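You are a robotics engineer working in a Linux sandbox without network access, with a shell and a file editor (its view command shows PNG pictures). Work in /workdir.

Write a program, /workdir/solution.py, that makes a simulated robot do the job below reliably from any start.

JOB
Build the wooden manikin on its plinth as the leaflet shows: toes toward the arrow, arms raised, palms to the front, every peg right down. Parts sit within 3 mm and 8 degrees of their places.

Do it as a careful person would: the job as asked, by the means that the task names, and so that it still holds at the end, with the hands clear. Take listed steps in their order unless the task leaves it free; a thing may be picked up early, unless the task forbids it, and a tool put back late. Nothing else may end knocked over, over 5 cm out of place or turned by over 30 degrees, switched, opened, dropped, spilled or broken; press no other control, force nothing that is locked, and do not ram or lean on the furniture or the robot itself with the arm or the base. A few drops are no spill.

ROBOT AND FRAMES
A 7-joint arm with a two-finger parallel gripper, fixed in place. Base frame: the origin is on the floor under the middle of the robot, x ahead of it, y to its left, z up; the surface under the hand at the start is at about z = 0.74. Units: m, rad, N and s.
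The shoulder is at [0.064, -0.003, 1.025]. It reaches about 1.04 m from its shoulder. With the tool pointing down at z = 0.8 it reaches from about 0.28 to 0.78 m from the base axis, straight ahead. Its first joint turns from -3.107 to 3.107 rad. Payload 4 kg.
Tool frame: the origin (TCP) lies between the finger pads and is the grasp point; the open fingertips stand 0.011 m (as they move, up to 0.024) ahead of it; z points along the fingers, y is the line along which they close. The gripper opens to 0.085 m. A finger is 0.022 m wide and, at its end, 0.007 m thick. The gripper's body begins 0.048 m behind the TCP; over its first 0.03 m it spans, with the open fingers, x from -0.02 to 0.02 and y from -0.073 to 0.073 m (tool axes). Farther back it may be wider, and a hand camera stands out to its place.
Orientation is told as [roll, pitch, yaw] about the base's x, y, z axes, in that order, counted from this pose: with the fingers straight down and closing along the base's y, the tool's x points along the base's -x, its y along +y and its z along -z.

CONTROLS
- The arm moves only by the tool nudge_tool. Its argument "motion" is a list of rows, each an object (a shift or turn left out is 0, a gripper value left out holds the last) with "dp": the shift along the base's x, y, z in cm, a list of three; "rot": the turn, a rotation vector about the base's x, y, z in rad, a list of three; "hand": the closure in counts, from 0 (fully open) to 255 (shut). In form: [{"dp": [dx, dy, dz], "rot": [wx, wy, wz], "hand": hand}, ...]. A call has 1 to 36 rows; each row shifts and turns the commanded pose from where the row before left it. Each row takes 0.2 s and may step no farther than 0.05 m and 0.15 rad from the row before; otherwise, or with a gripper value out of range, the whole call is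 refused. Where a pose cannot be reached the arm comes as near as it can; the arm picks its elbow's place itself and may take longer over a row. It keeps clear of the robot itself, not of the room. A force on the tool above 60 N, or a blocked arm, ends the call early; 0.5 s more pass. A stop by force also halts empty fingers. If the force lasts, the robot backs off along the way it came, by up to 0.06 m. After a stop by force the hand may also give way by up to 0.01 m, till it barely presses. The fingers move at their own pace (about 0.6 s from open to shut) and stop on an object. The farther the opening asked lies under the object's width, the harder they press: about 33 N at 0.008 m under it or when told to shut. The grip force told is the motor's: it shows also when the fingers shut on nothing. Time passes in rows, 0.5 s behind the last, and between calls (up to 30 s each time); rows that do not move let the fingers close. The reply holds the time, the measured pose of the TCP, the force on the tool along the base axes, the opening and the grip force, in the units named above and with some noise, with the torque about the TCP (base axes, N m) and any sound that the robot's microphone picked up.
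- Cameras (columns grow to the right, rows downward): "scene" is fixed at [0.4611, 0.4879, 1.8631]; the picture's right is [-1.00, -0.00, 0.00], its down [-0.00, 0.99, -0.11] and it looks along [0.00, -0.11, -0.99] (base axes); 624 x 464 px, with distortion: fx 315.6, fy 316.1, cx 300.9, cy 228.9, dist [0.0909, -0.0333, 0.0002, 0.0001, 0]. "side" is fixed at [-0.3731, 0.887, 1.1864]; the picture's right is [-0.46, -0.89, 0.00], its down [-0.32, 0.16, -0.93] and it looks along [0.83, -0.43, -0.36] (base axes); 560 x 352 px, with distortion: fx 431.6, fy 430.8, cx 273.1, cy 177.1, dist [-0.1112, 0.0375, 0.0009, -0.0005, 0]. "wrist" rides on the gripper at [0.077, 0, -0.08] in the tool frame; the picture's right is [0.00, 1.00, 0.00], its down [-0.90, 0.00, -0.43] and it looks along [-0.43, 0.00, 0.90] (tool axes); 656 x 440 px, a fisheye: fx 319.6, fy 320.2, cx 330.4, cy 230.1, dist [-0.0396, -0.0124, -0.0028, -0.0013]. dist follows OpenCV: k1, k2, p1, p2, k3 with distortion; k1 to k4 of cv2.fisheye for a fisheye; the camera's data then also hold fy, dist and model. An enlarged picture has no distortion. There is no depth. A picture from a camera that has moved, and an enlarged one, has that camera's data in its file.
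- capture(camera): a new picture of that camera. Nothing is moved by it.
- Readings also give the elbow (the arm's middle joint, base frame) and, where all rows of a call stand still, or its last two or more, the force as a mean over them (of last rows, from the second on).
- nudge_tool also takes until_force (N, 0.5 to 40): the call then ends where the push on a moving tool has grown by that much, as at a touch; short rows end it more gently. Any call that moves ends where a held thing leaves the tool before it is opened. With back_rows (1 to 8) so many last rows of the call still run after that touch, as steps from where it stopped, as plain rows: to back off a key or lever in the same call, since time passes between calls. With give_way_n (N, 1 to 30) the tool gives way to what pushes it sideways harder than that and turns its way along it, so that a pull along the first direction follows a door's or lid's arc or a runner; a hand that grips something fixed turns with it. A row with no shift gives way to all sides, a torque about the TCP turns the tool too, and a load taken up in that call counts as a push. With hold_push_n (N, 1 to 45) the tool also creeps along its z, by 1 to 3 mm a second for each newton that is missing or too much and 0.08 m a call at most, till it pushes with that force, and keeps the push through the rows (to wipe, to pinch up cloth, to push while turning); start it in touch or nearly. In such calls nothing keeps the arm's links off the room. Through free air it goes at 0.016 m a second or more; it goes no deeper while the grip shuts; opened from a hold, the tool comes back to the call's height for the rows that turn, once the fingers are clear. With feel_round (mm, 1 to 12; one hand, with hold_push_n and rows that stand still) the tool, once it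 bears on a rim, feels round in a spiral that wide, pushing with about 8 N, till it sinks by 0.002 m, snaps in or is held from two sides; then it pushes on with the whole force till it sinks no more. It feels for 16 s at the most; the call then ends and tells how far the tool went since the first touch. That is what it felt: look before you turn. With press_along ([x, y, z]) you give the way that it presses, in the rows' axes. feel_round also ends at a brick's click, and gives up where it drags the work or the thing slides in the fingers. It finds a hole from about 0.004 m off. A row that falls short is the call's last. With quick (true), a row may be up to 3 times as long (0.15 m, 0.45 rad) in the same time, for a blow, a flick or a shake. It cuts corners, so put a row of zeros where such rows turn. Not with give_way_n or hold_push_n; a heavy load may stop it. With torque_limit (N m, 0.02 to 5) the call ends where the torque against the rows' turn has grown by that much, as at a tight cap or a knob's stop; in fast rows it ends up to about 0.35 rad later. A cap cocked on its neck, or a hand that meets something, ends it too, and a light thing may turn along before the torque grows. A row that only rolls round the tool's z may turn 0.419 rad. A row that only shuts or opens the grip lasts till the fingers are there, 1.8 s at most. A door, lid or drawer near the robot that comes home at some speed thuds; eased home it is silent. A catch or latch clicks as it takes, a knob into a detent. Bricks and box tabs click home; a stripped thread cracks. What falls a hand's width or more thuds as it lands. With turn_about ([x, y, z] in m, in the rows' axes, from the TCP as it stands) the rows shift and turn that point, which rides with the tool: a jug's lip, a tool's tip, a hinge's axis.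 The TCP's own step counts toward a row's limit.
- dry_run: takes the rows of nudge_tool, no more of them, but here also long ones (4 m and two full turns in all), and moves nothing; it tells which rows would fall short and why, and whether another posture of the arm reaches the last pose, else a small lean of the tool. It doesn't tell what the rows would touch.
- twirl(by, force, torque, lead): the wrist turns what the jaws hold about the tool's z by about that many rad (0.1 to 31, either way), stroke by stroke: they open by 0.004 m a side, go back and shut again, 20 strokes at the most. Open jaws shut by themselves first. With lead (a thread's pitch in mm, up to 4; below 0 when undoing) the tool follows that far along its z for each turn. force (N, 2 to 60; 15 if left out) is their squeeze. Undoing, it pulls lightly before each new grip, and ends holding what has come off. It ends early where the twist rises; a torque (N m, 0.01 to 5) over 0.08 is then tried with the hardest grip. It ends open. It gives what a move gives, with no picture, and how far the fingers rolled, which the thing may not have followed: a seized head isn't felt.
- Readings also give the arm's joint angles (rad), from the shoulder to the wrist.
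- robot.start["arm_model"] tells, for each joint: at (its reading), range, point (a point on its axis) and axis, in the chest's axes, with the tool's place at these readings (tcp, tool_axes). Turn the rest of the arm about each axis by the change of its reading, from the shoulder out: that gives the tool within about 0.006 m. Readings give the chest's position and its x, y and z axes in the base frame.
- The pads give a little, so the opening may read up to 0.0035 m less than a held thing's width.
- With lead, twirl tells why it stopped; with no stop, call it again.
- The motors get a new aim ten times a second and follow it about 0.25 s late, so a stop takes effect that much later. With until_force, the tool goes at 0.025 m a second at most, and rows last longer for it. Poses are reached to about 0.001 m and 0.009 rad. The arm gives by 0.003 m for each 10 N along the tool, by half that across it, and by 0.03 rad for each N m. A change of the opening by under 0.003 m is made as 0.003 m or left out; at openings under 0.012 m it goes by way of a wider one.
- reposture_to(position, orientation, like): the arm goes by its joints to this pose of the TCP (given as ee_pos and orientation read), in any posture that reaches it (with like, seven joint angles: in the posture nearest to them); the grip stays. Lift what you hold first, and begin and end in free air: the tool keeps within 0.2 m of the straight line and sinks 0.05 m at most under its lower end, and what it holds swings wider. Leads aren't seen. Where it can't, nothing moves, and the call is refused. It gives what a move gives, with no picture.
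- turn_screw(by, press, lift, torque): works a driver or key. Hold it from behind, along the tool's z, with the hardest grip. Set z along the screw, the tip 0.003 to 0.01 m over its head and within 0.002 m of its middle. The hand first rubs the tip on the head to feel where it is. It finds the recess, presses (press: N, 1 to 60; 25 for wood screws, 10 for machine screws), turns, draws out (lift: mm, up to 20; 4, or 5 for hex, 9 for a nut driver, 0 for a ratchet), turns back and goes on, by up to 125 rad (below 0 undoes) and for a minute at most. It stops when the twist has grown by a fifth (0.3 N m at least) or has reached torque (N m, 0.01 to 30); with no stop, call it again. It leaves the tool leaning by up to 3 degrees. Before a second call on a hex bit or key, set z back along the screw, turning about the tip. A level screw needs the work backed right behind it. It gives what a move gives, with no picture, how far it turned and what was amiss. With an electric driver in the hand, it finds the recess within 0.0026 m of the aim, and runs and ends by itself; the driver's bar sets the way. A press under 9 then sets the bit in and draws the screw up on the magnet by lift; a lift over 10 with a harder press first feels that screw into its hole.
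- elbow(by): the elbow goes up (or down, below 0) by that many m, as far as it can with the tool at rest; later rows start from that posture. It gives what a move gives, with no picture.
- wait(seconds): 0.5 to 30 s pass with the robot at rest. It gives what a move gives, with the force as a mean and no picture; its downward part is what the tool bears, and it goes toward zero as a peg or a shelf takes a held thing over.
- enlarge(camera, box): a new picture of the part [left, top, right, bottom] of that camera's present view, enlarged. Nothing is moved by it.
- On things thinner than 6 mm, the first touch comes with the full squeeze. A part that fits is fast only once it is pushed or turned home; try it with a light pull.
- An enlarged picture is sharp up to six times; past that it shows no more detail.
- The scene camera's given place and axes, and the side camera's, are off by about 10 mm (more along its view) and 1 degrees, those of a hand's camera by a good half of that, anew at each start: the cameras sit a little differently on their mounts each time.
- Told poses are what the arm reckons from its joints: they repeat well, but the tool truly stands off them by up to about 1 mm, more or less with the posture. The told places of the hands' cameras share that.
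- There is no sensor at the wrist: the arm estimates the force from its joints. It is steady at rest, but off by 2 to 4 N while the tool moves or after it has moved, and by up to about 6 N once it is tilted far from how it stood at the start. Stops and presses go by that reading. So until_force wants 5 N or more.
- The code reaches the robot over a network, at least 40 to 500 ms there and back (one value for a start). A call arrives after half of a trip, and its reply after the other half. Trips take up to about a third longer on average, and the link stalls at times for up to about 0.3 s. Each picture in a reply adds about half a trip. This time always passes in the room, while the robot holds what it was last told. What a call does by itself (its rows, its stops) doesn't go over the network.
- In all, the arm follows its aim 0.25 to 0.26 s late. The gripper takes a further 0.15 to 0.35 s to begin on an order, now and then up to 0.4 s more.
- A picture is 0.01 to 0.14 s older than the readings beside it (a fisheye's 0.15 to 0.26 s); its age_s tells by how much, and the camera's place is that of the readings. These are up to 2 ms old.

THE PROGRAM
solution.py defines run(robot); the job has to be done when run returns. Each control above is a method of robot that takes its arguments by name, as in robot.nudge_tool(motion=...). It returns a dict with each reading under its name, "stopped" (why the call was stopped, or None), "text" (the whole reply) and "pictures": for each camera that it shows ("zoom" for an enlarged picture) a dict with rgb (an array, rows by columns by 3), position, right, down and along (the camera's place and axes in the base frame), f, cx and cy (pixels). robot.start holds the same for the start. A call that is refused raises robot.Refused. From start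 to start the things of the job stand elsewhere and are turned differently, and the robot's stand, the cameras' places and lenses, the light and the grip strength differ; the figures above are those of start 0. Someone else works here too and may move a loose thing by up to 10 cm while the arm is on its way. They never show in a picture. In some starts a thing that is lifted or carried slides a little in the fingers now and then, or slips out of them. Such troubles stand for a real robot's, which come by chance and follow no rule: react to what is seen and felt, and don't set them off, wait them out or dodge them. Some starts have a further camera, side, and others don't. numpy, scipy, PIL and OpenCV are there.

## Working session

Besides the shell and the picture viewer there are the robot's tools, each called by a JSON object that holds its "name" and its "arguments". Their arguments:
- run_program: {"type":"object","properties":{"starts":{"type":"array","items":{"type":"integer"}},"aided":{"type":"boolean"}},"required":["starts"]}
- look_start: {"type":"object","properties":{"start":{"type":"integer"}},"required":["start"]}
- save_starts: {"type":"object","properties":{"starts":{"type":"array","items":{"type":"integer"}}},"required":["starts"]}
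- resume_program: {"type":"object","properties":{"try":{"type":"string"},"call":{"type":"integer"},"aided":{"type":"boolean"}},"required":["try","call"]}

Start 0 reads:
t: 0.0
ee_pos: [0.3208, 0.3297, 0.9867]
orientation: [0.0, 0.0, 0.0]
wrist_force: [0.0, 0.0, 0.0]
torque: [0.0, 0.0, 0.0]
opening: 0.0851
grasp_force: 0.1
joint angles: [0.88, 0.323, -0.024, 1.667, 0.009, 1.152, 2.236]
elbow: [0.1489, 0.0988, 1.4242]
chest position: [0.0001, -0.0, 1.0249]
chest axes: [[1.0, 0.0004, 0.0], [-0.0004, 1.0, 0.0], [0.0, 0.0, 1.0]]
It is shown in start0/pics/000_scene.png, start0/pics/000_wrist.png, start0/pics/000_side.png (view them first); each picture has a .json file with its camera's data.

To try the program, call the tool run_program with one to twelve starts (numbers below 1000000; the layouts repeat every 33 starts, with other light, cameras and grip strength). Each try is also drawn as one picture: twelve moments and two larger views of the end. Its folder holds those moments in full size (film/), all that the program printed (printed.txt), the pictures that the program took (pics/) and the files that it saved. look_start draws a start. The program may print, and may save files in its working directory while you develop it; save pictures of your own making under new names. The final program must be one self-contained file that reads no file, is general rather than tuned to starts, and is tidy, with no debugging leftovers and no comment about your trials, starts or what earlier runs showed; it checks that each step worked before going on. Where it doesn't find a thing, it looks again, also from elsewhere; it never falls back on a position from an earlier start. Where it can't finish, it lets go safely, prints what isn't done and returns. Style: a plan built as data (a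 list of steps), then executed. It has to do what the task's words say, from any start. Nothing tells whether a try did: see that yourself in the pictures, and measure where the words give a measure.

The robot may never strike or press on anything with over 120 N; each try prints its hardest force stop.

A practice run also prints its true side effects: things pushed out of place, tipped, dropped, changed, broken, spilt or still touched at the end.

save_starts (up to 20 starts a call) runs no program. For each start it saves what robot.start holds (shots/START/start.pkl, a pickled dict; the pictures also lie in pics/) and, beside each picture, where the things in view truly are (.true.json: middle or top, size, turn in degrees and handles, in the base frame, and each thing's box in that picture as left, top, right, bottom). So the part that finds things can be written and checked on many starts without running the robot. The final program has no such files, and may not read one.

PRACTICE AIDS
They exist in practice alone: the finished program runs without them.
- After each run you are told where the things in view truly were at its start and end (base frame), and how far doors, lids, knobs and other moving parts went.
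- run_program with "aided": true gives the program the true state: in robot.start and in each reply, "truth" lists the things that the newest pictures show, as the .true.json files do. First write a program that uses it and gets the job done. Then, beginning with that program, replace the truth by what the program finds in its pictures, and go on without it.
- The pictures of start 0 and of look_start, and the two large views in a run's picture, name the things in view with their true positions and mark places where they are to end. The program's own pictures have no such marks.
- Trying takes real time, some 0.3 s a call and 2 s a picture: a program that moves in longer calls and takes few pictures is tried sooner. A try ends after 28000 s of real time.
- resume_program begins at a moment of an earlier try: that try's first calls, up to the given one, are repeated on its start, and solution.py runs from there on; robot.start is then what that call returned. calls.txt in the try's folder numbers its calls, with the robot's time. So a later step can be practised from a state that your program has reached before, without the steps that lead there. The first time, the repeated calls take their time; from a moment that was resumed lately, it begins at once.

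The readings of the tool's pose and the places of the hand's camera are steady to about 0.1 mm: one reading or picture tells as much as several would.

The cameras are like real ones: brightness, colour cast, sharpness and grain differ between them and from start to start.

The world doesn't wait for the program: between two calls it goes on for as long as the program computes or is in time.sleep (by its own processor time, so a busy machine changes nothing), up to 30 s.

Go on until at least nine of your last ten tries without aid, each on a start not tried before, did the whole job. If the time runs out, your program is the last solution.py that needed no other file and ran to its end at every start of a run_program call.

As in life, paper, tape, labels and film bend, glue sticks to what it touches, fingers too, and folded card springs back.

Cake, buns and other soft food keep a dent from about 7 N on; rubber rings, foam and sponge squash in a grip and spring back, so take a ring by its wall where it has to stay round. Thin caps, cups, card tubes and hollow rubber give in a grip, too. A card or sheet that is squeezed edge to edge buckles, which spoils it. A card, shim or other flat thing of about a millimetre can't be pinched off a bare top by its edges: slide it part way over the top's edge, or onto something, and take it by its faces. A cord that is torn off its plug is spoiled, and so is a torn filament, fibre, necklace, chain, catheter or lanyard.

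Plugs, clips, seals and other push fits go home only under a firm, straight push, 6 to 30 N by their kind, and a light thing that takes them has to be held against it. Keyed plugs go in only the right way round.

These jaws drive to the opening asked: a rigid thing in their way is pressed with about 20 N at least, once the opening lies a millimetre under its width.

```bash
cd /workdir; ls -laR . | head -50; for f in start0/pics/*.json; do echo $f; cat $f; echo; done; nproc; free -g; python3 -c "import cv2, scipy, numpy, sys; print(cv2.__version__, scipy.__version__, numpy.__version__, sys.version)"
```

```text
.:
total 16
drwxr-xr-x  4 agent agent 4096 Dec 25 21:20 .
drwxr-xr-x 22 root  root  4096 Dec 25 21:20 ..
drwxr-xr-x  2 agent agent 4096 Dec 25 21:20 pics
drwxr-xr-x  3 agent agent 4096 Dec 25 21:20 start0

./pics:
total 8
drwxr-xr-x 2 agent agent 4096 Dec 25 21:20 .
drwxr-xr-x 4 agent agent 4096 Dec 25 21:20 ..

./start0:
total 12
drwxr-xr-x 3 agent agent 4096 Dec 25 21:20 .
drwxr-xr-x 4 agent agent 4096 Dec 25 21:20 ..
drwxr-xr-x 2 agent agent 4096 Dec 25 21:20 pics

./start0/pics:
total 1264
drwxr-xr-x 2 agent agent   4096 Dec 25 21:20 .
drwxr-xr-x 3 agent agent   4096 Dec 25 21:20 ..
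-rw-r--r-- 1 agent agent    274 Jan  1  1970 000_scene.json
-rw-r--r-- 1 agent agent 483802 Jan  1  1970 000_scene.png
-rw-r--r-- 1 agent agent    275 Jan  1  1970 000_side.json
-rw-r--r-- 1 agent agent 347050 Jan  1  1970 000_side.png
-rw-r--r-- 1 agent agent    272 Jan  1  1970 000_wrist.json
-rw-r--r-- 1 agent agent 434998 Jan  1  1970 000_wrist.png
start0/pics/000_scene.json
{"position": [0.4611, 0.4879, 1.8631], "right": [-1.0, -0.0031, 0.0], "down": [-0.0031, 0.9937, -0.1117], "along": [0.0003, -0.1117, -0.9937], "f": 315.6, "cx": 300.9, "cy": 228.9, "fy": 316.1, "dist": [0.0909, -0.0333, 0.0002, 0.0001, 0], "model": "radial", "age_s": 0.099}
start0/pics/000_side.json
{"position": [-0.3731, 0.887, 1.1864], "right": [-0.459, -0.8884, 0.0], "down": [-0.316, 0.1633, -0.9346], "along": [0.8303, -0.429, -0.3557], "f": 431.6, "cx": 273.1, "cy": 177.1, "fy": 430.8, "dist": [-0.1112, 0.0375, 0.0009, -0.0005, 0], "model": "radial", "age_s": 0.128}
start0/pics/000_wrist.json
{"position": [0.2433, 0.3296, 1.0668], "right": [0.0001, 1.0, 0.0013], "down": [0.9024, -0.0006, 0.431], "along": [0.431, 0.0011, -0.9024], "f": 319.6, "cx": 330.4, "cy": 230.1, "fy": 320.2, "dist": [-0.0396, -0.0124, -0.0028, -0.0013], "model": "fisheye", "age_s": 0.192}
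2
               total        used        free      shared  buff/cache   available
Mem:               3           0           3           0           0           3
Swap:              0           0           0
4.12.0 1.16.1 2.3.5 3.13.15 (main, Aug  5 2026, 12:25:43) [GCC 15.3.0]
```

View /workdir/start0/pics/000_scene.png

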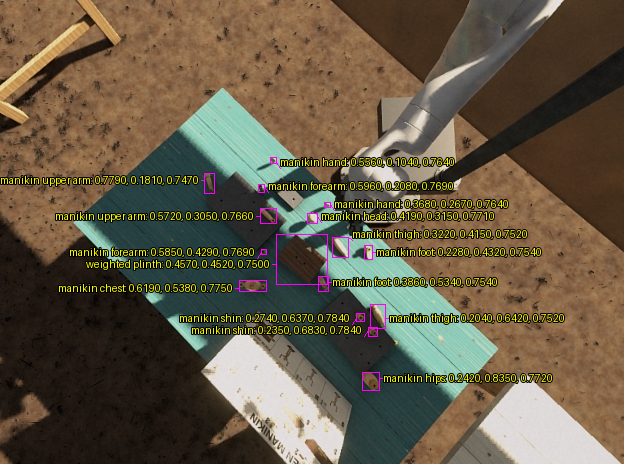

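View /workdir/start0/pics/000_wrist.png

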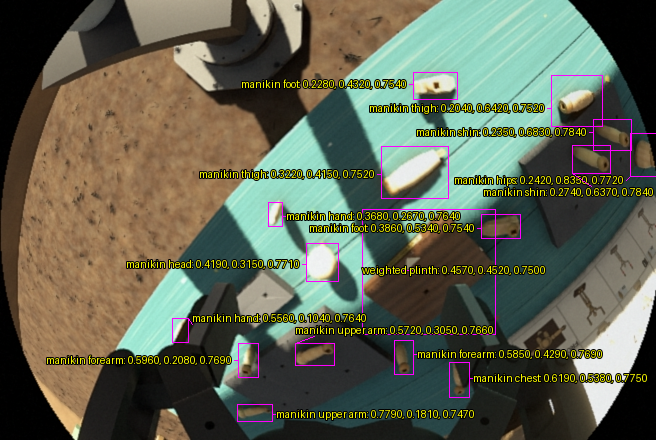

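View /workdir/start0/pics/000_side.png

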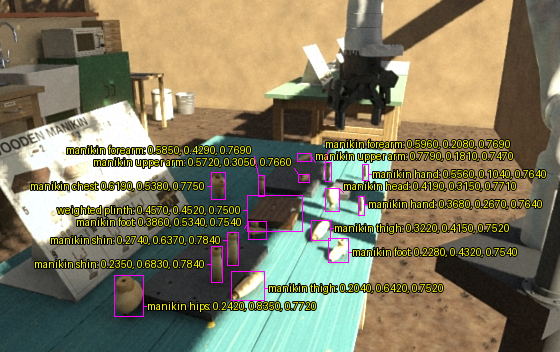

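{"name": "save_starts", "arguments": {"starts": [0,1,2,3,4,5,6,7,8,9,10,11]}}

```text
shots/0: start.pkl, pics/000_scene.true.json, pics/000_wrist.true.json, pics/000_side.true.json
shots/1: start.pkl, pics/000_scene.true.json, pics/000_wrist.true.json, pics/000_side.true.json
shots/2: start.pkl, pics/000_scene.true.json, pics/000_wrist.true.json, pics/000_side.true.json
shots/3: start.pkl, pics/000_scene.true.json, pics/000_wrist.true.json, pics/000_side.true.json
shots/4: start.pkl, pics/000_scene.true.json, pics/000_wrist.true.json, pics/000_side.true.json
shots/5: start.pkl, pics/000_scene.true.json, pics/000_wrist.true.json, pics/000_side.true.json
shots/6: start.pkl, pics/000_scene.true.json, pics/000_wrist.true.json, pics/000_side.true.json
shots/7: start.pkl, pics/000_scene.true.json, pics/000_wrist.true.json, pics/000_side.true.json
shots/8: start.pkl, pics/000_scene.true.json, pics/000_wrist.true.json, pics/000_side.true.json
shots/9: start.pkl, pics/000_scene.true.json, pics/000_wrist.true.json, pics/000_side.true.json
shots/10: start.pkl, pics/000_scene.true.json, pics/000_wrist.true.json, pics/000_side.true.json
shots/11: start.pkl, pics/000_scene.true.json, pics/000_wrist.true.json, pics/000_side.true.json
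```

```bash
cd /workdir; ls -R shots/0; cat shots/0/pics/000_scene.true.json; echo; python3 -c "
import pickle
s=pickle.load(open('shots/0/start.pkl','rb'))
for k,v in s.items():
    if k=='pictures':
        for c,p in v.items():
            print(c,{kk:(vv.shape if kk=='rgb' else vv) for kk,vv in p.items()})
    else: print(k,repr(v))
"
```

```text
shots/0:
pics
start.pkl

shots/0/pics:
000_scene.json
000_scene.png
000_scene.true.json
000_side.json
000_side.png
000_side.true.json
000_wrist.json
000_wrist.png
000_wrist.true.json
{"time_s": 0.0, "things": [{"name": "weighted plinth", "centre": [0.457, 0.452, 0.75], "size": [0.14, 0.105, 0.02], "yaw": -40.0, "tilt": 0, "foot_top_z": [0.74, 0.76], "box": [276, 234, 327, 284]}, {"name": "manikin hips", "centre": [0.242, 0.835, 0.772], "size": [0.059, 0.037, 0.059], "yaw": 136.0, "tilt": 9, "foot_top_z": [0.738, 0.807], "box": [362, 372, 379, 390]}, {"name": "manikin chest", "centre": [0.619, 0.538, 0.775], "size": [0.087, 0.036, 0.069], "yaw": 175.0, "tilt": 0, "foot_top_z": [0.74, 0.809], "box": [239, 280, 266, 291]}, {"name": "manikin head", "centre": [0.419, 0.315, 0.771], "size": [0.034, 0.034, 0.062], "yaw": -123.0, "tilt": 0, "foot_top_z": [0.74, 0.802], "box": [307, 213, 317, 223]}, {"name": "manikin foot", "centre": [0.228, 0.432, 0.754], "size": [0.021, 0.051, 0.037], "yaw": -166.0, "tilt": 16, "foot_top_z": [0.729, 0.779], "box": [364, 245, 372, 259]}, {"name": "manikin shin", "centre": [0.235, 0.683, 0.784], "size": [0.018, 0.018, 0.075], "yaw": -49.0, "tilt": 0, "foot_top_z": [0.747, 0.822], "box": [368, 327, 377, 336]}, {"name": "manikin thigh", "centre": [0.204, 0.642, 0.752], "size": [0.024, 0.024, 0.077], "yaw": 27.0, "tilt": 87, "foot_top_z": [0.737, 0.766], "box": [370, 304, 385, 328]}, {"name": "manikin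 upper arm", "centre": [0.572, 0.305, 0.766], "size": [0.069, 0.018, 0.039], "yaw": 135.0, "tilt": 1, "foot_top_z": [0.746, 0.786], "box": [260, 208, 276, 223]}, {"name": "manikin forearm", "centre": [0.585, 0.429, 0.769], "size": [0.015, 0.015, 0.057], "yaw": 122.0, "tilt": 0, "foot_top_z": [0.74, 0.797], "box": [261, 249, 266, 254]}, {"name": "manikin hand", "centre": [0.556, 0.104, 0.764], "size": [0.022, 0.012, 0.047], "yaw": -5.0, "tilt": 0, "foot_top_z": [0.74, 0.787], "box": [270, 157, 276, 163]}, {"name": "manikin foot", "centre": [0.386, 0.534, 0.754], "size": [0.021, 0.051, 0.037], "yaw": 27.0, "tilt": 16, "foot_top_z": [0.729, 0.779], "box": [318, 276, 328, 291]}, {"name": "manikin shin", "centre": [0.274, 0.637, 0.784], "size": [0.018, 0.018, 0.075], "yaw": -49.0, "tilt": 0, "foot_top_z": [0.747, 0.822], "box": [356, 313, 364, 321]}, {"name": "manikin thigh", "centre": [0.322, 0.415, 0.752], "size": [0.024, 0.024, 0.077], "yaw": 36.0, "tilt": 87, "foot_top_z": [0.737, 0.766], "box": [332, 237, 348, 257]}, {"name": "manikin upper arm", "centre": [0.779, 0.181, 0.747], "size": [0.069, 0.018, 0.039], "yaw": 103.0, "tilt": 27, "foot_top_z": [0.714, 0.78], "box": [204, 173, 214, 193]}, {"name": "manikin forearm", "centre": [0.596, 0.208, 0.769], "size": [0.015, 0.015, 0.057], "yaw": 89.0, "tilt": 0, "foot_top_z": [0.74, 0.797], "box": [258, 184, 264, 192]}, {"name": "manikin hand", "centre": [0.368, 0.267, 0.764], "size": [0.022, 0.012, 0.047], "yaw": 165.0, "tilt": 0, "foot_top_z": [0.74, 0.787], "box": [324, 202, 330, 207]}]}
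stopped None
text 't: 0.0\nee_pos: [0.3208, 0.3297, 0.9867]\norientation: [0.0, 0.0, 0.0]\nwrist_force: [0.0, 0.0, 0.0]\ntorque: [0.0, 0.0, 0.0]\nopening: 0.0851\ngrasp_force: 0.1\njoint angles: [0.88, 0.323, -0.024, 1.667, 0.009, 1.152, 2.236]\nelbow: [0.1489, 0.0988, 1.4242]\nchest position: [0.0001, -0.0, 1.0249]\nchest axes: [[1.0, 0.0004, 0.0], [-0.0004, 1.0, 0.0], [0.0, 0.0, 1.0]]'
t 0.0
ee_pos [0.3208, 0.3297, 0.9867]
orientation [0.0, 0.0, 0.0]
wrist_force [0.0, 0.0, 0.0]
torque [0.0, 0.0, 0.0]
opening 0.0851
grasp_force 0.1
joint angles [0.88, 0.323, -0.024, 1.667, 0.009, 1.152, 2.236]
elbow [0.1489, 0.0988, 1.4242]
chest position [0.0001, -0.0, 1.0249]
chest axes [[1.0, 0.0004, 0.0], [-0.0004, 1.0, 0.0], [0.0, 0.0, 1.0]]
scene {'position': array([0.4611, 0.4879, 1.8631]), 'right': array([-1.    , -0.0031,  0.    ]), 'down': array([-0.0031,  0.9937, -0.1117]), 'along': array([ 3.000e-04, -1.117e-01, -9.937e-01]), 'f': 315.6, 'cx': 300.9, 'cy': 228.9, 'fy': 316.1, 'dist': array([ 0.0909, -0.0333,  0.0002,  0.0001,  0.    ]), 'model': 'radial', 'age_s': 0.099, 'rgb': (464, 624, 3)}
wrist {'position': array([0.2433, 0.3296, 1.0668]), 'right': array([1.0e-04, 1.0e+00, 1.3e-03]), 'down': array([ 9.024e-01, -6.000e-04,  4.310e-01]), 'along': array([ 0.431 ,  0.0011, -0.9024]), 'f': 319.6, 'cx': 330.4, 'cy': 230.1, 'fy': 320.2, 'dist': array([-0.0396, -0.0124, -0.0028, -0.0013]), 'model': 'fisheye', 'age_s': 0.192, 'rgb': (440, 656, 3)}
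side {'position': array([-0.3731,  0.887 ,  1.1864]), 'right': array([-0.459 , -0.8884,  0.    ]), 'down': array([-0.316 ,  0.1633, -0.9346]), 'along': array([ 0.8303, -0.429 , -0.3557]), 'f': 431.6, 'cx': 273.1, 'cy': 177.1, 'fy': 430.8, 'dist': array([-0.1112,  0.0375,  0.0009, -0.0005,  0.    ]), 'model': 'radial', 'age_s': 0.128, 'rgb': (352, 560, 3)}
arm_model {'at': [0.8793, 0.32236, -0.02531, 1.66749, 0.0089, 1.15157, 2.23524], 'range': [[-3.05433, 3.05433], [-2.19911, 2.19911], [-3.05433, 3.05433], [0.03491, 2.53073], [-3.05433, 3.05433], [-2.04204, 2.04204], [-3.05433, 3.05433]], 'point': [[0.06, 0.0, -0.1284], [0.0641, -0.0034, 0.0], [0.1115, 0.0438, 0.1995], [0.149, 0.0991, 0.3991], [0.2614, 0.253, 0.3144], [0.3209, 0.3293, 0.2713], [0.3208, 0.3294, 0.1038]], 'axis': [[0.0, 0.0, 1.0], [-0.7703, 0.6377, 0.0], [-0.202, -0.244, -0.9485], [-0.7853, 0.6191, 0.008], [-0.563, -0.7194, 0.4068], [-0.7876, 0.6163, -0.0001], [-0.0002, -0.0001, 1.0]], 'slides': [False, False, False, False, False, False, False], 'tcp': [0.3208, 0.3295, -0.0382], 'tool_axes': [[-1.0, -0.0004, -0.0002], [-0.0004, 1.0, 0.0001], [0.0002, 0.0001, -1.0]]}
```

```bash
cd /workdir; mkdir -p tmp; cat > tmp/m.py <<'E'
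import cv2,numpy as np
for cam in ['scene','wrist','side']:
    ims=[]
    for s in range(12):
        im=cv2.imread(f'shots/{s}/pics/000_{cam}.png')
        ims.append(cv2.resize(im,(624,440)))
    cv2.imwrite(f'tmp/all_{cam}.png',np.vstack([np.hstack(ims[i*3:i*3+3]) for i in range(4)]))
E
python3 tmp/m.py
```

```text
(no output)
```

View /workdir/tmp/all_scene.png

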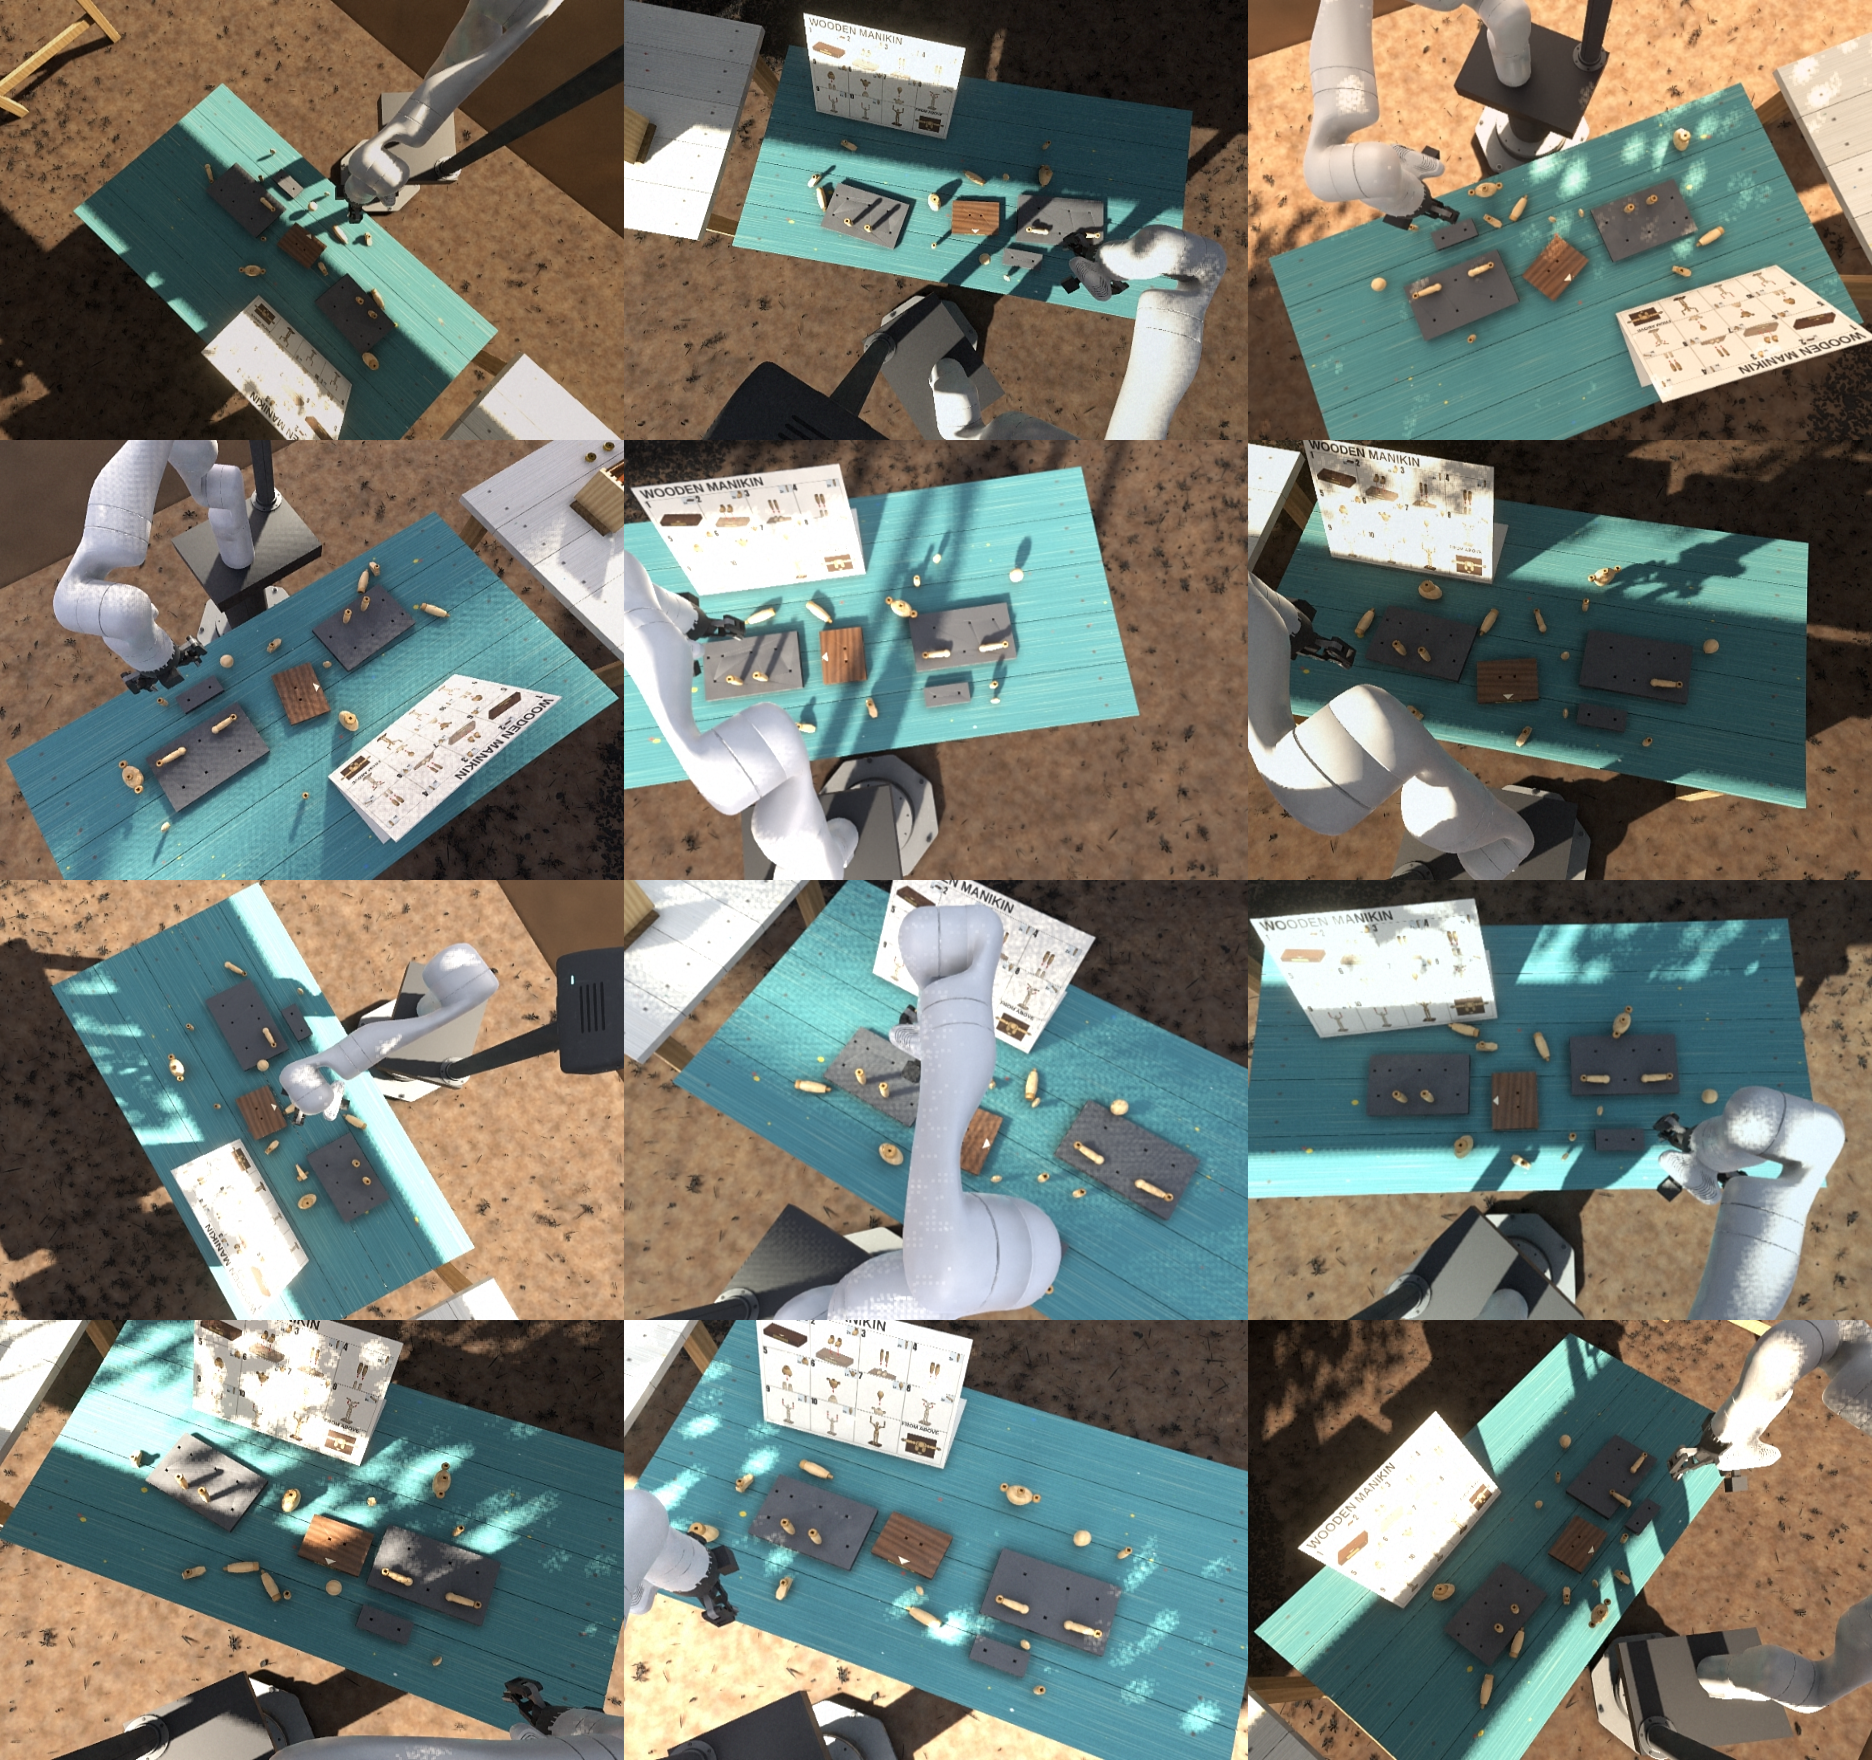

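View /workdir/tmp/all_wrist.png

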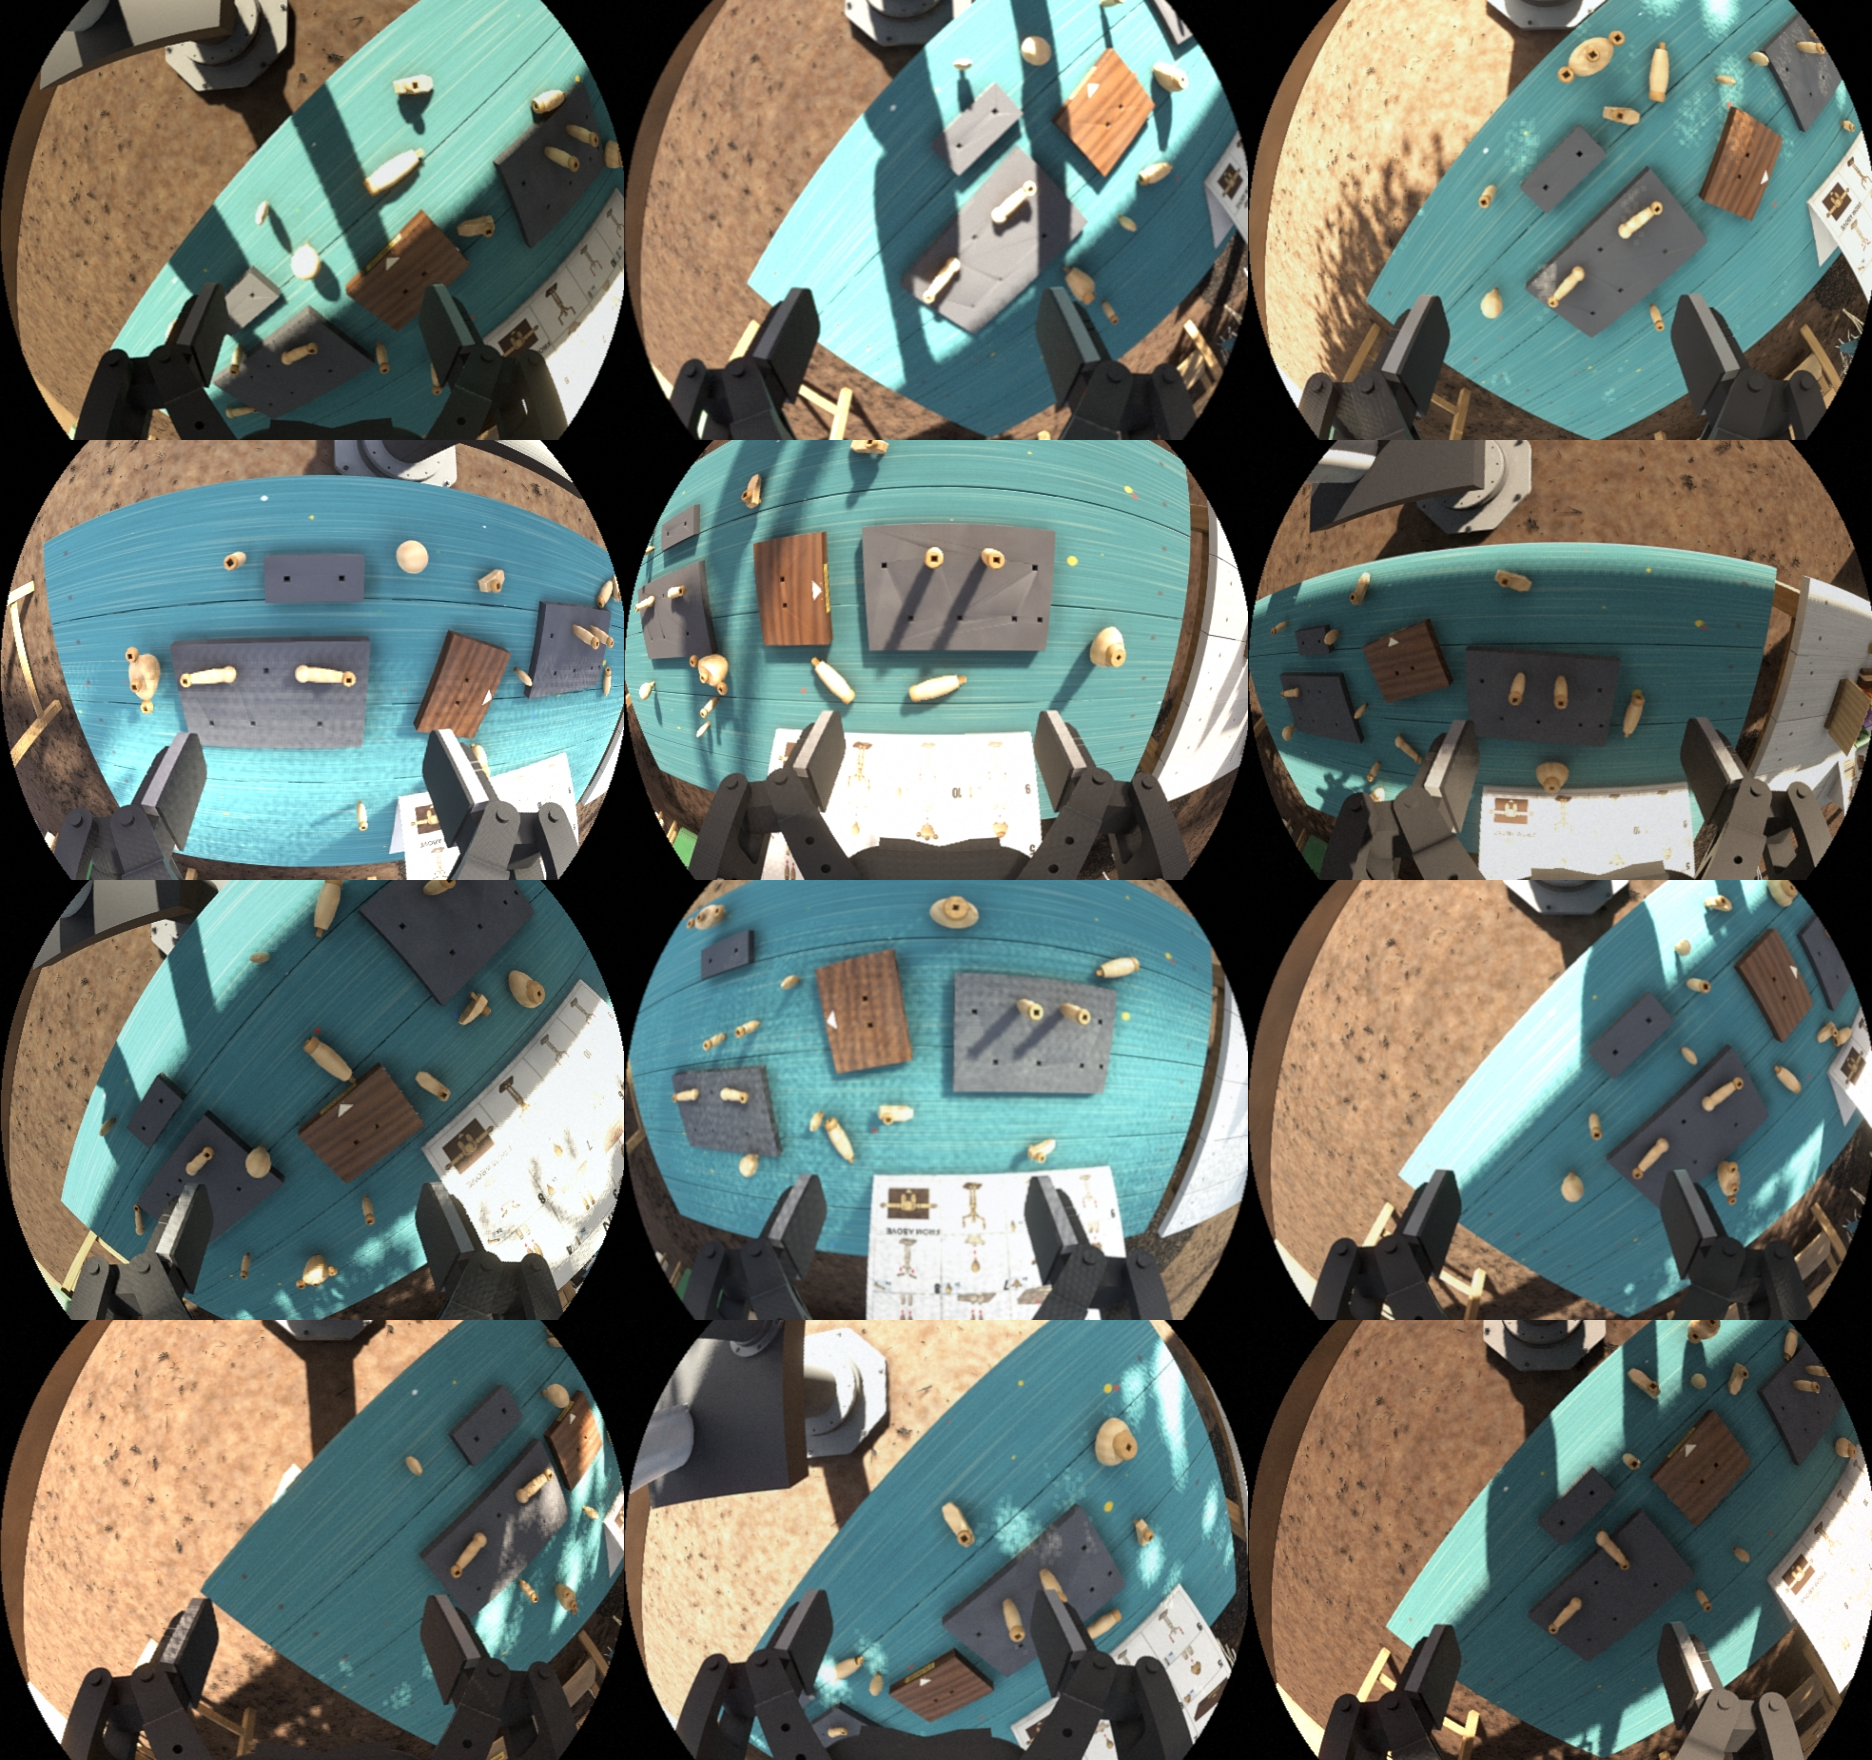

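{"name": "save_starts", "arguments": {"starts": [12,13,14,15,16,17,18,19,20,21,22,23,24,25,26,27,28,29,30,31]}}

```text
shots/12: start.pkl, pics/000_scene.true.json, pics/000_wrist.true.json, pics/000_side.true.json
shots/13: start.pkl, pics/000_scene.true.json, pics/000_wrist.true.json, pics/000_side.true.json
shots/14: start.pkl, pics/000_scene.true.json, pics/000_wrist.true.json, pics/000_side.true.json
shots/15: start.pkl, pics/000_scene.true.json, pics/000_wrist.true.json, pics/000_side.true.json
shots/16: start.pkl, pics/000_scene.true.json, pics/000_wrist.true.json, pics/000_side.true.json
shots/17: start.pkl, pics/000_scene.true.json, pics/000_wrist.true.json, pics/000_side.true.json
shots/18: start.pkl, pics/000_scene.true.json, pics/000_wrist.true.json, pics/000_side.true.json
shots/19: start.pkl, pics/000_scene.true.json, pics/000_wrist.true.json, pics/000_side.true.json
shots/20: start.pkl, pics/000_scene.true.json, pics/000_wrist.true.json, pics/000_side.true.json
shots/21: start.pkl, pics/000_scene.true.json, pics/000_wrist.true.json, pics/000_side.true.json
shots/22: start.pkl, pics/000_scene.true.json, pics/000_wrist.true.json, pics/000_side.true.json
shots/23: start.pkl, pics/000_scene.true.json, pics/000_wrist.true.json, pics/000_side.true.json
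shots/24: start.pkl, pics/000_scene.true.json, pics/000_wrist.true.json, pics/000_side.true.json
shots/25: start.pkl, pics/000_scene.true.json, pics/000_wrist.true.json, pics/000_side.true.json
shots/26: start.pkl, pics/000_scene.true.json, pics/000_wrist.true.json, pics/000_side.true.json
shots/27: start.pkl, pics/000_scene.true.json, pics/000_wrist.true.json, pics/000_side.true.json
shots/28: start.pkl, pics/000_scene.true.json, pics/000_wrist.true.json, pics/000_side.true.json
shots/29: start.pkl, pics/000_scene.true.json, pics/000_wrist.true.json, pics/000_side.true.json
shots/30: start.pkl, pics/000_scene.true.json, pics/000_wrist.true.json, pics/000_side.true.json
shots/31: start.pkl, pics/000_scene.true.json, pics/000_wrist.true.json, pics/000_side.true.json
```

```bash
cd /workdir; cat > tmp/t.py <<'E'
import json,glob,collections,pickle,sys
by=collections.defaultdict(list)
for s in range(12):
    seen={}
    for f in glob.glob(f'shots/{s}/pics/*.true.json'):
        for t in json.load(open(f))['things']:
            seen[(t['name'],tuple(t['centre']))]=t
    for k,t in seen.items(): by[t['name']].append((s,t))
for n,l in by.items():
    print(n,l[0][1]['size'], set(k for s,t in l for k in t))
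    print('   ',' | '.join(f"{s}: {t['centre'][0]:.2f},{t['centre'][1]:.2f},{t['centre'][2]:.3f} y{t['yaw']:.0f} t{t['tilt']}" for s,t in l))
E
python3 tmp/t.py
```

```text
weighted plinth [0.14, 0.105, 0.02] {'yaw', 'tilt', 'centre', 'foot_top_z', 'box', 'size', 'name'}
    0: 0.46,0.45,0.750 y-40 t0 | 1: 0.40,0.34,0.750 y-37 t0 | 2: 0.52,0.32,0.750 y164 t0 | 3: 0.51,-0.09,0.750 y167 t0 | 4: 0.50,-0.06,0.750 y179 t0 | 5: 0.41,0.08,0.750 y-76 t0 | 6: 0.46,0.45,0.750 y-49 t0 | 7: 0.48,-0.02,0.750 y8 t0 | 8: 0.41,0.32,0.750 y-134 t0 | 9: 0.45,0.39,0.750 y-45 t0 | 10: 0.48,0.40,0.750 y-50 t0 | 11: 0.45,0.27,0.750 y-41 t0
manikin hips [0.059, 0.037, 0.059] {'yaw', 'tilt', 'centre', 'foot_top_z', 'box', 'size', 'name'}
    0: 0.24,0.83,0.772 y136 t9 | 1: 0.32,0.45,0.770 y-110 t0 | 2: 0.08,0.48,0.770 y-149 t0 | 3: 0.63,-0.04,0.770 y-173 t0 | 4: 0.57,0.37,0.770 y-33 t0 | 5: 0.61,0.32,0.770 y-92 t0 | 6: 0.25,0.67,0.770 y-130 t0 | 7: 0.36,0.09,0.770 y83 t0 | 8: 0.25,0.32,0.770 y19 t0 | 9: 0.41,0.53,0.770 y37 t0 | 10: 0.10,0.60,0.770 y161 t0 | 11: 0.35,0.64,0.770 y-65 t0
manikin chest [0.087, 0.036, 0.069] {'yaw', 'tilt', 'centre', 'foot_top_z', 'box', 'size', 'name'}
    0: 0.62,0.54,0.775 y175 t0 | 1: 0.65,0.33,0.766 y-127 t56 | 2: 0.40,0.08,0.775 y-52 t0 | 3: 0.46,-0.52,0.775 y2 t0 | 4: 0.60,-0.22,0.775 y51 t0 | 5: 0.73,-0.10,0.775 y123 t0 | 6: 0.73,0.39,0.775 y-52 t0 | 7: 0.30,-0.27,0.775 y84 t0 | 8: 0.72,0.27,0.775 y19 t0 | 9: 0.72,0.43,0.775 y53 t0 | 10: 0.73,0.41,0.775 y-46 t0 | 11: 0.24,0.26,0.775 y-42 t0
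manikin head [0.034, 0.034, 0.062] {'yaw', 'tilt', 'centre', 'foot_top_z', 'box', 'size', 'name'}
    0: 0.42,0.32,0.771 y-123 t0 | 1: 0.34,0.21,0.771 y-127 t0 | 2: 0.73,-0.06,0.771 y-140 t0 | 3: 0.34,-0.20,0.771 y152 t0 | 4: 0.65,-0.52,0.771 y61 t0 | 5: 0.58,-0.37,0.771 y-158 t0 | 6: 0.49,0.31,0.771 y13 t0 | 7: 0.70,-0.26,0.771 y-171 t0 | 8: 0.72,0.01,0.771 y-91 t0 | 9: 0.40,0.30,0.771 y13 t0 | 10: 0.80,0.27,0.771 y-73 t0 | 11: 0.77,0.26,0.771 y-175 t0
manikin foot [0.021, 0.051, 0.037] {'yaw', 'tilt', 'centre', 'foot_top_z', 'box', 'size', 'name'}
    0: 0.23,0.43,0.754 y-166 t16 | 0: 0.39,0.53,0.754 y27 t16 | 1: 0.21,0.75,0.754 y35 t16 | 1: 0.06,0.71,0.754 y-83 t16 | 2: 0.41,0.61,0.754 y-174 t16 | 2: 0.47,0.12,0.754 y172 t16 | 3: 0.31,0.28,0.754 y-109 t16 | 3: 0.35,-0.07,0.754 y-159 t16 | 4: 0.33,0.05,0.754 y-19 t16 | 4: 0.36,-0.12,0.754 y-81 t16 | 5: 0.30,0.27,0.754 y155 t16 | 5: 0.29,0.01,0.754 y-113 t16 | 6: 0.40,0.54,0.754 y-26 t16 | 6: 0.30,0.60,0.749 y-39 t90 | 7: 0.68,0.24,0.754 y-170 t16 | 7: 0.62,0.01,0.754 y167 t16 | 8: 0.46,0.47,0.754 y53 t16 | 8: 0.31,0.21,0.754 y-168 t16 | 9: 0.13,0.77,0.754 y159 t16 | 9: 0.15,0.46,0.754 y91 t16 | 10: 0.21,0.42,0.754 y-53 t16 | 10: 0.22,0.69,0.754 y133 t16 | 11: 0.30,0.33,0.754 y81 t16 | 11: 0.33,0.17,0.754 y-43 t16
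manikin shin [0.018, 0.018, 0.075] {'yaw', 'tilt', 'centre', 'foot_top_z', 'box', 'size', 'name'}
    0: 0.23,0.68,0.784 y-49 t0 | 0: 0.27,0.64,0.784 y-49 t0 | 1: 0.08,0.53,0.784 y-53 t0 | 1: 0.11,0.48,0.784 y-53 t0 | 2: 0.27,0.47,0.784 y-45 t0 | 2: 0.31,0.42,0.784 y-45 t0 | 3: 0.40,0.18,0.784 y-87 t0 | 3: 0.40,0.12,0.784 y-87 t0 | 4: 0.47,0.19,0.784 y-90 t0 | 4: 0.47,0.13,0.784 y-90 t0 | 5: 0.44,0.34,0.784 y-95 t0 | 5: 0.43,0.28,0.784 y-95 t0 | 6: 0.11,0.56,0.784 y-44 t0 | 6: 0.15,0.52,0.784 y-44 t0 | 7: 0.47,0.24,0.784 y-90 t0 | 7: 0.47,0.18,0.784 y-90 t0 | 8: 0.23,0.50,0.784 y-45 t0 | 8: 0.28,0.46,0.784 y-45 t0 | 9: 0.20,0.65,0.784 y-57 t0 | 9: 0.23,0.60,0.784 y-57 t0 | 10: 0.27,0.53,0.784 y-46 t0 | 10: 0.31,0.49,0.784 y-46 t0 | 11: 0.23,0.50,0.784 y-45 t0 | 11: 0.28,0.46,0.784 y-45 t0
manikin thigh [0.024, 0.024, 0.077] {'yaw', 'tilt', 'centre', 'foot_top_z', 'box', 'size', 'name'}
    0: 0.20,0.64,0.752 y27 t87 | 0: 0.32,0.41,0.752 y36 t87 | 1: 0.05,0.65,0.752 y159 t87 | 1: 0.47,0.45,0.752 y21 t87 | 2: 0.30,0.64,0.752 y-122 t87 | 2: 0.41,0.17,0.752 y85 t87 | 3: 0.33,0.24,0.752 y40 t87 | 3: 0.51,0.34,0.752 y-56 t87 | 4: 0.63,-0.02,0.752 y131 t87 | 4: 0.64,0.13,0.752 y16 t87 | 5: 0.56,0.16,0.752 y75 t87 | 5: 0.51,0.45,0.752 y-99 t87 | 6: 0.37,0.41,0.751 y-40 t87 | 6: 0.19,0.40,0.752 y-104 t87 | 7: 0.67,-0.08,0.752 y-70 t87 | 7: 0.40,0.33,0.752 y-158 t87 | 8: 0.45,0.54,0.751 y-153 t87 | 8: 0.55,0.37,0.752 y155 t87 | 9: 0.24,0.43,0.752 y71 t87 | 9: 0.28,0.36,0.752 y4 t87 | 10: 0.44,0.25,0.752 y35 t87 | 10: 0.37,0.65,0.752 y-141 t87 | 11: 0.09,0.55,0.752 y73 t87 | 11: 0.20,0.46,0.752 y-114 t87
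manikin upper arm [0.069, 0.018, 0.039] {'yaw', 'tilt', 'centre', 'foot_top_z', 'box', 'size', 'name'}
    0: 0.57,0.30,0.766 y135 t1 | 0: 0.78,0.18,0.747 y103 t27 | 1: 0.52,0.20,0.766 y141 t1 | 1: 0.63,0.11,0.766 y-39 t1 | 2: 0.60,0.15,0.766 y136 t1 | 2: 0.70,0.05,0.766 y-44 t1 | 3: 0.47,-0.29,0.766 y90 t1 | 3: 0.47,-0.43,0.766 y-90 t1 | 4: 0.47,-0.29,0.766 y90 t1 | 4: 0.47,-0.43,0.766 y-90 t1 | 5: 0.59,0.04,0.747 y27 t27 | 5: 0.47,-0.28,0.766 y-90 t1 | 6: 0.50,0.22,0.766 y134 t1 | 6: 0.66,0.04,0.747 y168 t27 | 7: 0.58,-0.25,0.766 y89 t1 | 7: 0.58,-0.39,0.766 y-91 t1 | 8: 0.57,0.22,0.766 y135 t1 | 8: 0.67,0.12,0.766 y-45 t1 | 9: 0.54,0.27,0.766 y135 t1 | 9: 0.64,0.17,0.766 y-45 t1 | 10: 0.61,0.20,0.766 y135 t1 | 10: 0.71,0.10,0.766 y-45 t1 | 11: 0.56,0.14,0.760 y46 t22 | 11: 0.67,0.06,0.766 y-45 t1
manikin forearm [0.015, 0.015, 0.057] {'yaw', 'tilt', 'centre', 'foot_top_z', 'box', 'size', 'name'}
    0: 0.58,0.43,0.769 y122 t0 | 0: 0.60,0.21,0.769 y89 t0 | 1: 0.24,0.33,0.769 y-123 t0 | 1: 0.71,0.41,0.769 y3 t0 | 2: 0.57,-0.05,0.769 y109 t0 | 2: 0.77,0.20,0.769 y-112 t0 | 3: 0.34,-0.38,0.769 y34 t0 | 3: 0.72,-0.23,0.769 y108 t0 | 4: 0.37,-0.41,0.769 y-45 t0 | 4: 0.67,-0.27,0.769 y-100 t0 | 5: 0.64,-0.07,0.769 y179 t0 | 5: 0.32,-0.25,0.769 y27 t0 | 6: 0.58,0.47,0.769 y124 t0 | 6: 0.73,0.26,0.769 y49 t0 | 7: 0.49,-0.27,0.769 y27 t0 | 7: 0.48,-0.20,0.769 y132 t0 | 8: 0.43,0.16,0.769 y-87 t0 | 8: 0.62,0.04,0.769 y-2 t0 | 9: 0.31,0.33,0.769 y129 t0 | 9: 0.70,0.31,0.769 y8 t0 | 10: 0.57,0.03,0.769 y167 t0 | 10: 0.86,0.20,0.769 y56 t0 | 11: 0.44,0.15,0.769 y-37 t0 | 11: 0.65,0.30,0.769 y-108 t0
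manikin hand [0.022, 0.012, 0.047] {'yaw', 'tilt', 'centre', 'foot_top_z', 'box', 'size', 'name'}
    0: 0.56,0.10,0.764 y-5 t0 | 0: 0.37,0.27,0.764 y165 t0 | 1: 0.36,0.13,0.764 y92 t0 | 1: 0.55,0.39,0.764 y96 t0 | 2: 0.36,0.32,0.764 y42 t0 | 2: 0.41,0.26,0.764 y87 t0 | 3: 0.48,0.01,0.764 y-126 t0 | 3: 0.60,-0.52,0.764 y130 t0 | 4: 0.33,-0.41,0.764 y86 t0 | 4: 0.73,-0.33,0.764 y105 t0 | 5: 0.36,-0.07,0.764 y-170 t0 | 5: 0.50,-0.04,0.764 y110 t0 | 6: 0.45,0.06,0.764 y155 t0 | 6: 0.25,0.33,0.764 y-85 t0 | 7: 0.62,-0.10,0.764 y-6 t0 | 7: 0.43,-0.12,0.764 y129 t0 | 8: 0.52,0.16,0.764 y36 t0 | 8: 0.39,0.14,0.764 y-1 t0 | 9: 0.57,0.45,0.764 y-51 t0 | 9: 0.53,0.08,0.764 y29 t0 | 10: 0.45,0.30,0.764 y-78 t0 | 10: 0.59,0.12,0.764 y-76 t0 | 11: 0.57,0.36,0.764 y-75 t0 | 11: 0.32,0.25,0.764 y13 t0
```

{"name": "save_starts", "arguments": {"starts": [32,33,34,35]}}

```text
shots/32: start.pkl, pics/000_scene.true.json, pics/000_wrist.true.json, pics/000_side.true.json
shots/33: start.pkl, pics/000_scene.true.json, pics/000_wrist.true.json, pics/000_side.true.json
shots/34: start.pkl, pics/000_scene.true.json, pics/000_wrist.true.json, pics/000_side.true.json
shots/35: start.pkl, pics/000_scene.true.json, pics/000_wrist.true.json, pics/000_side.true.json
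```

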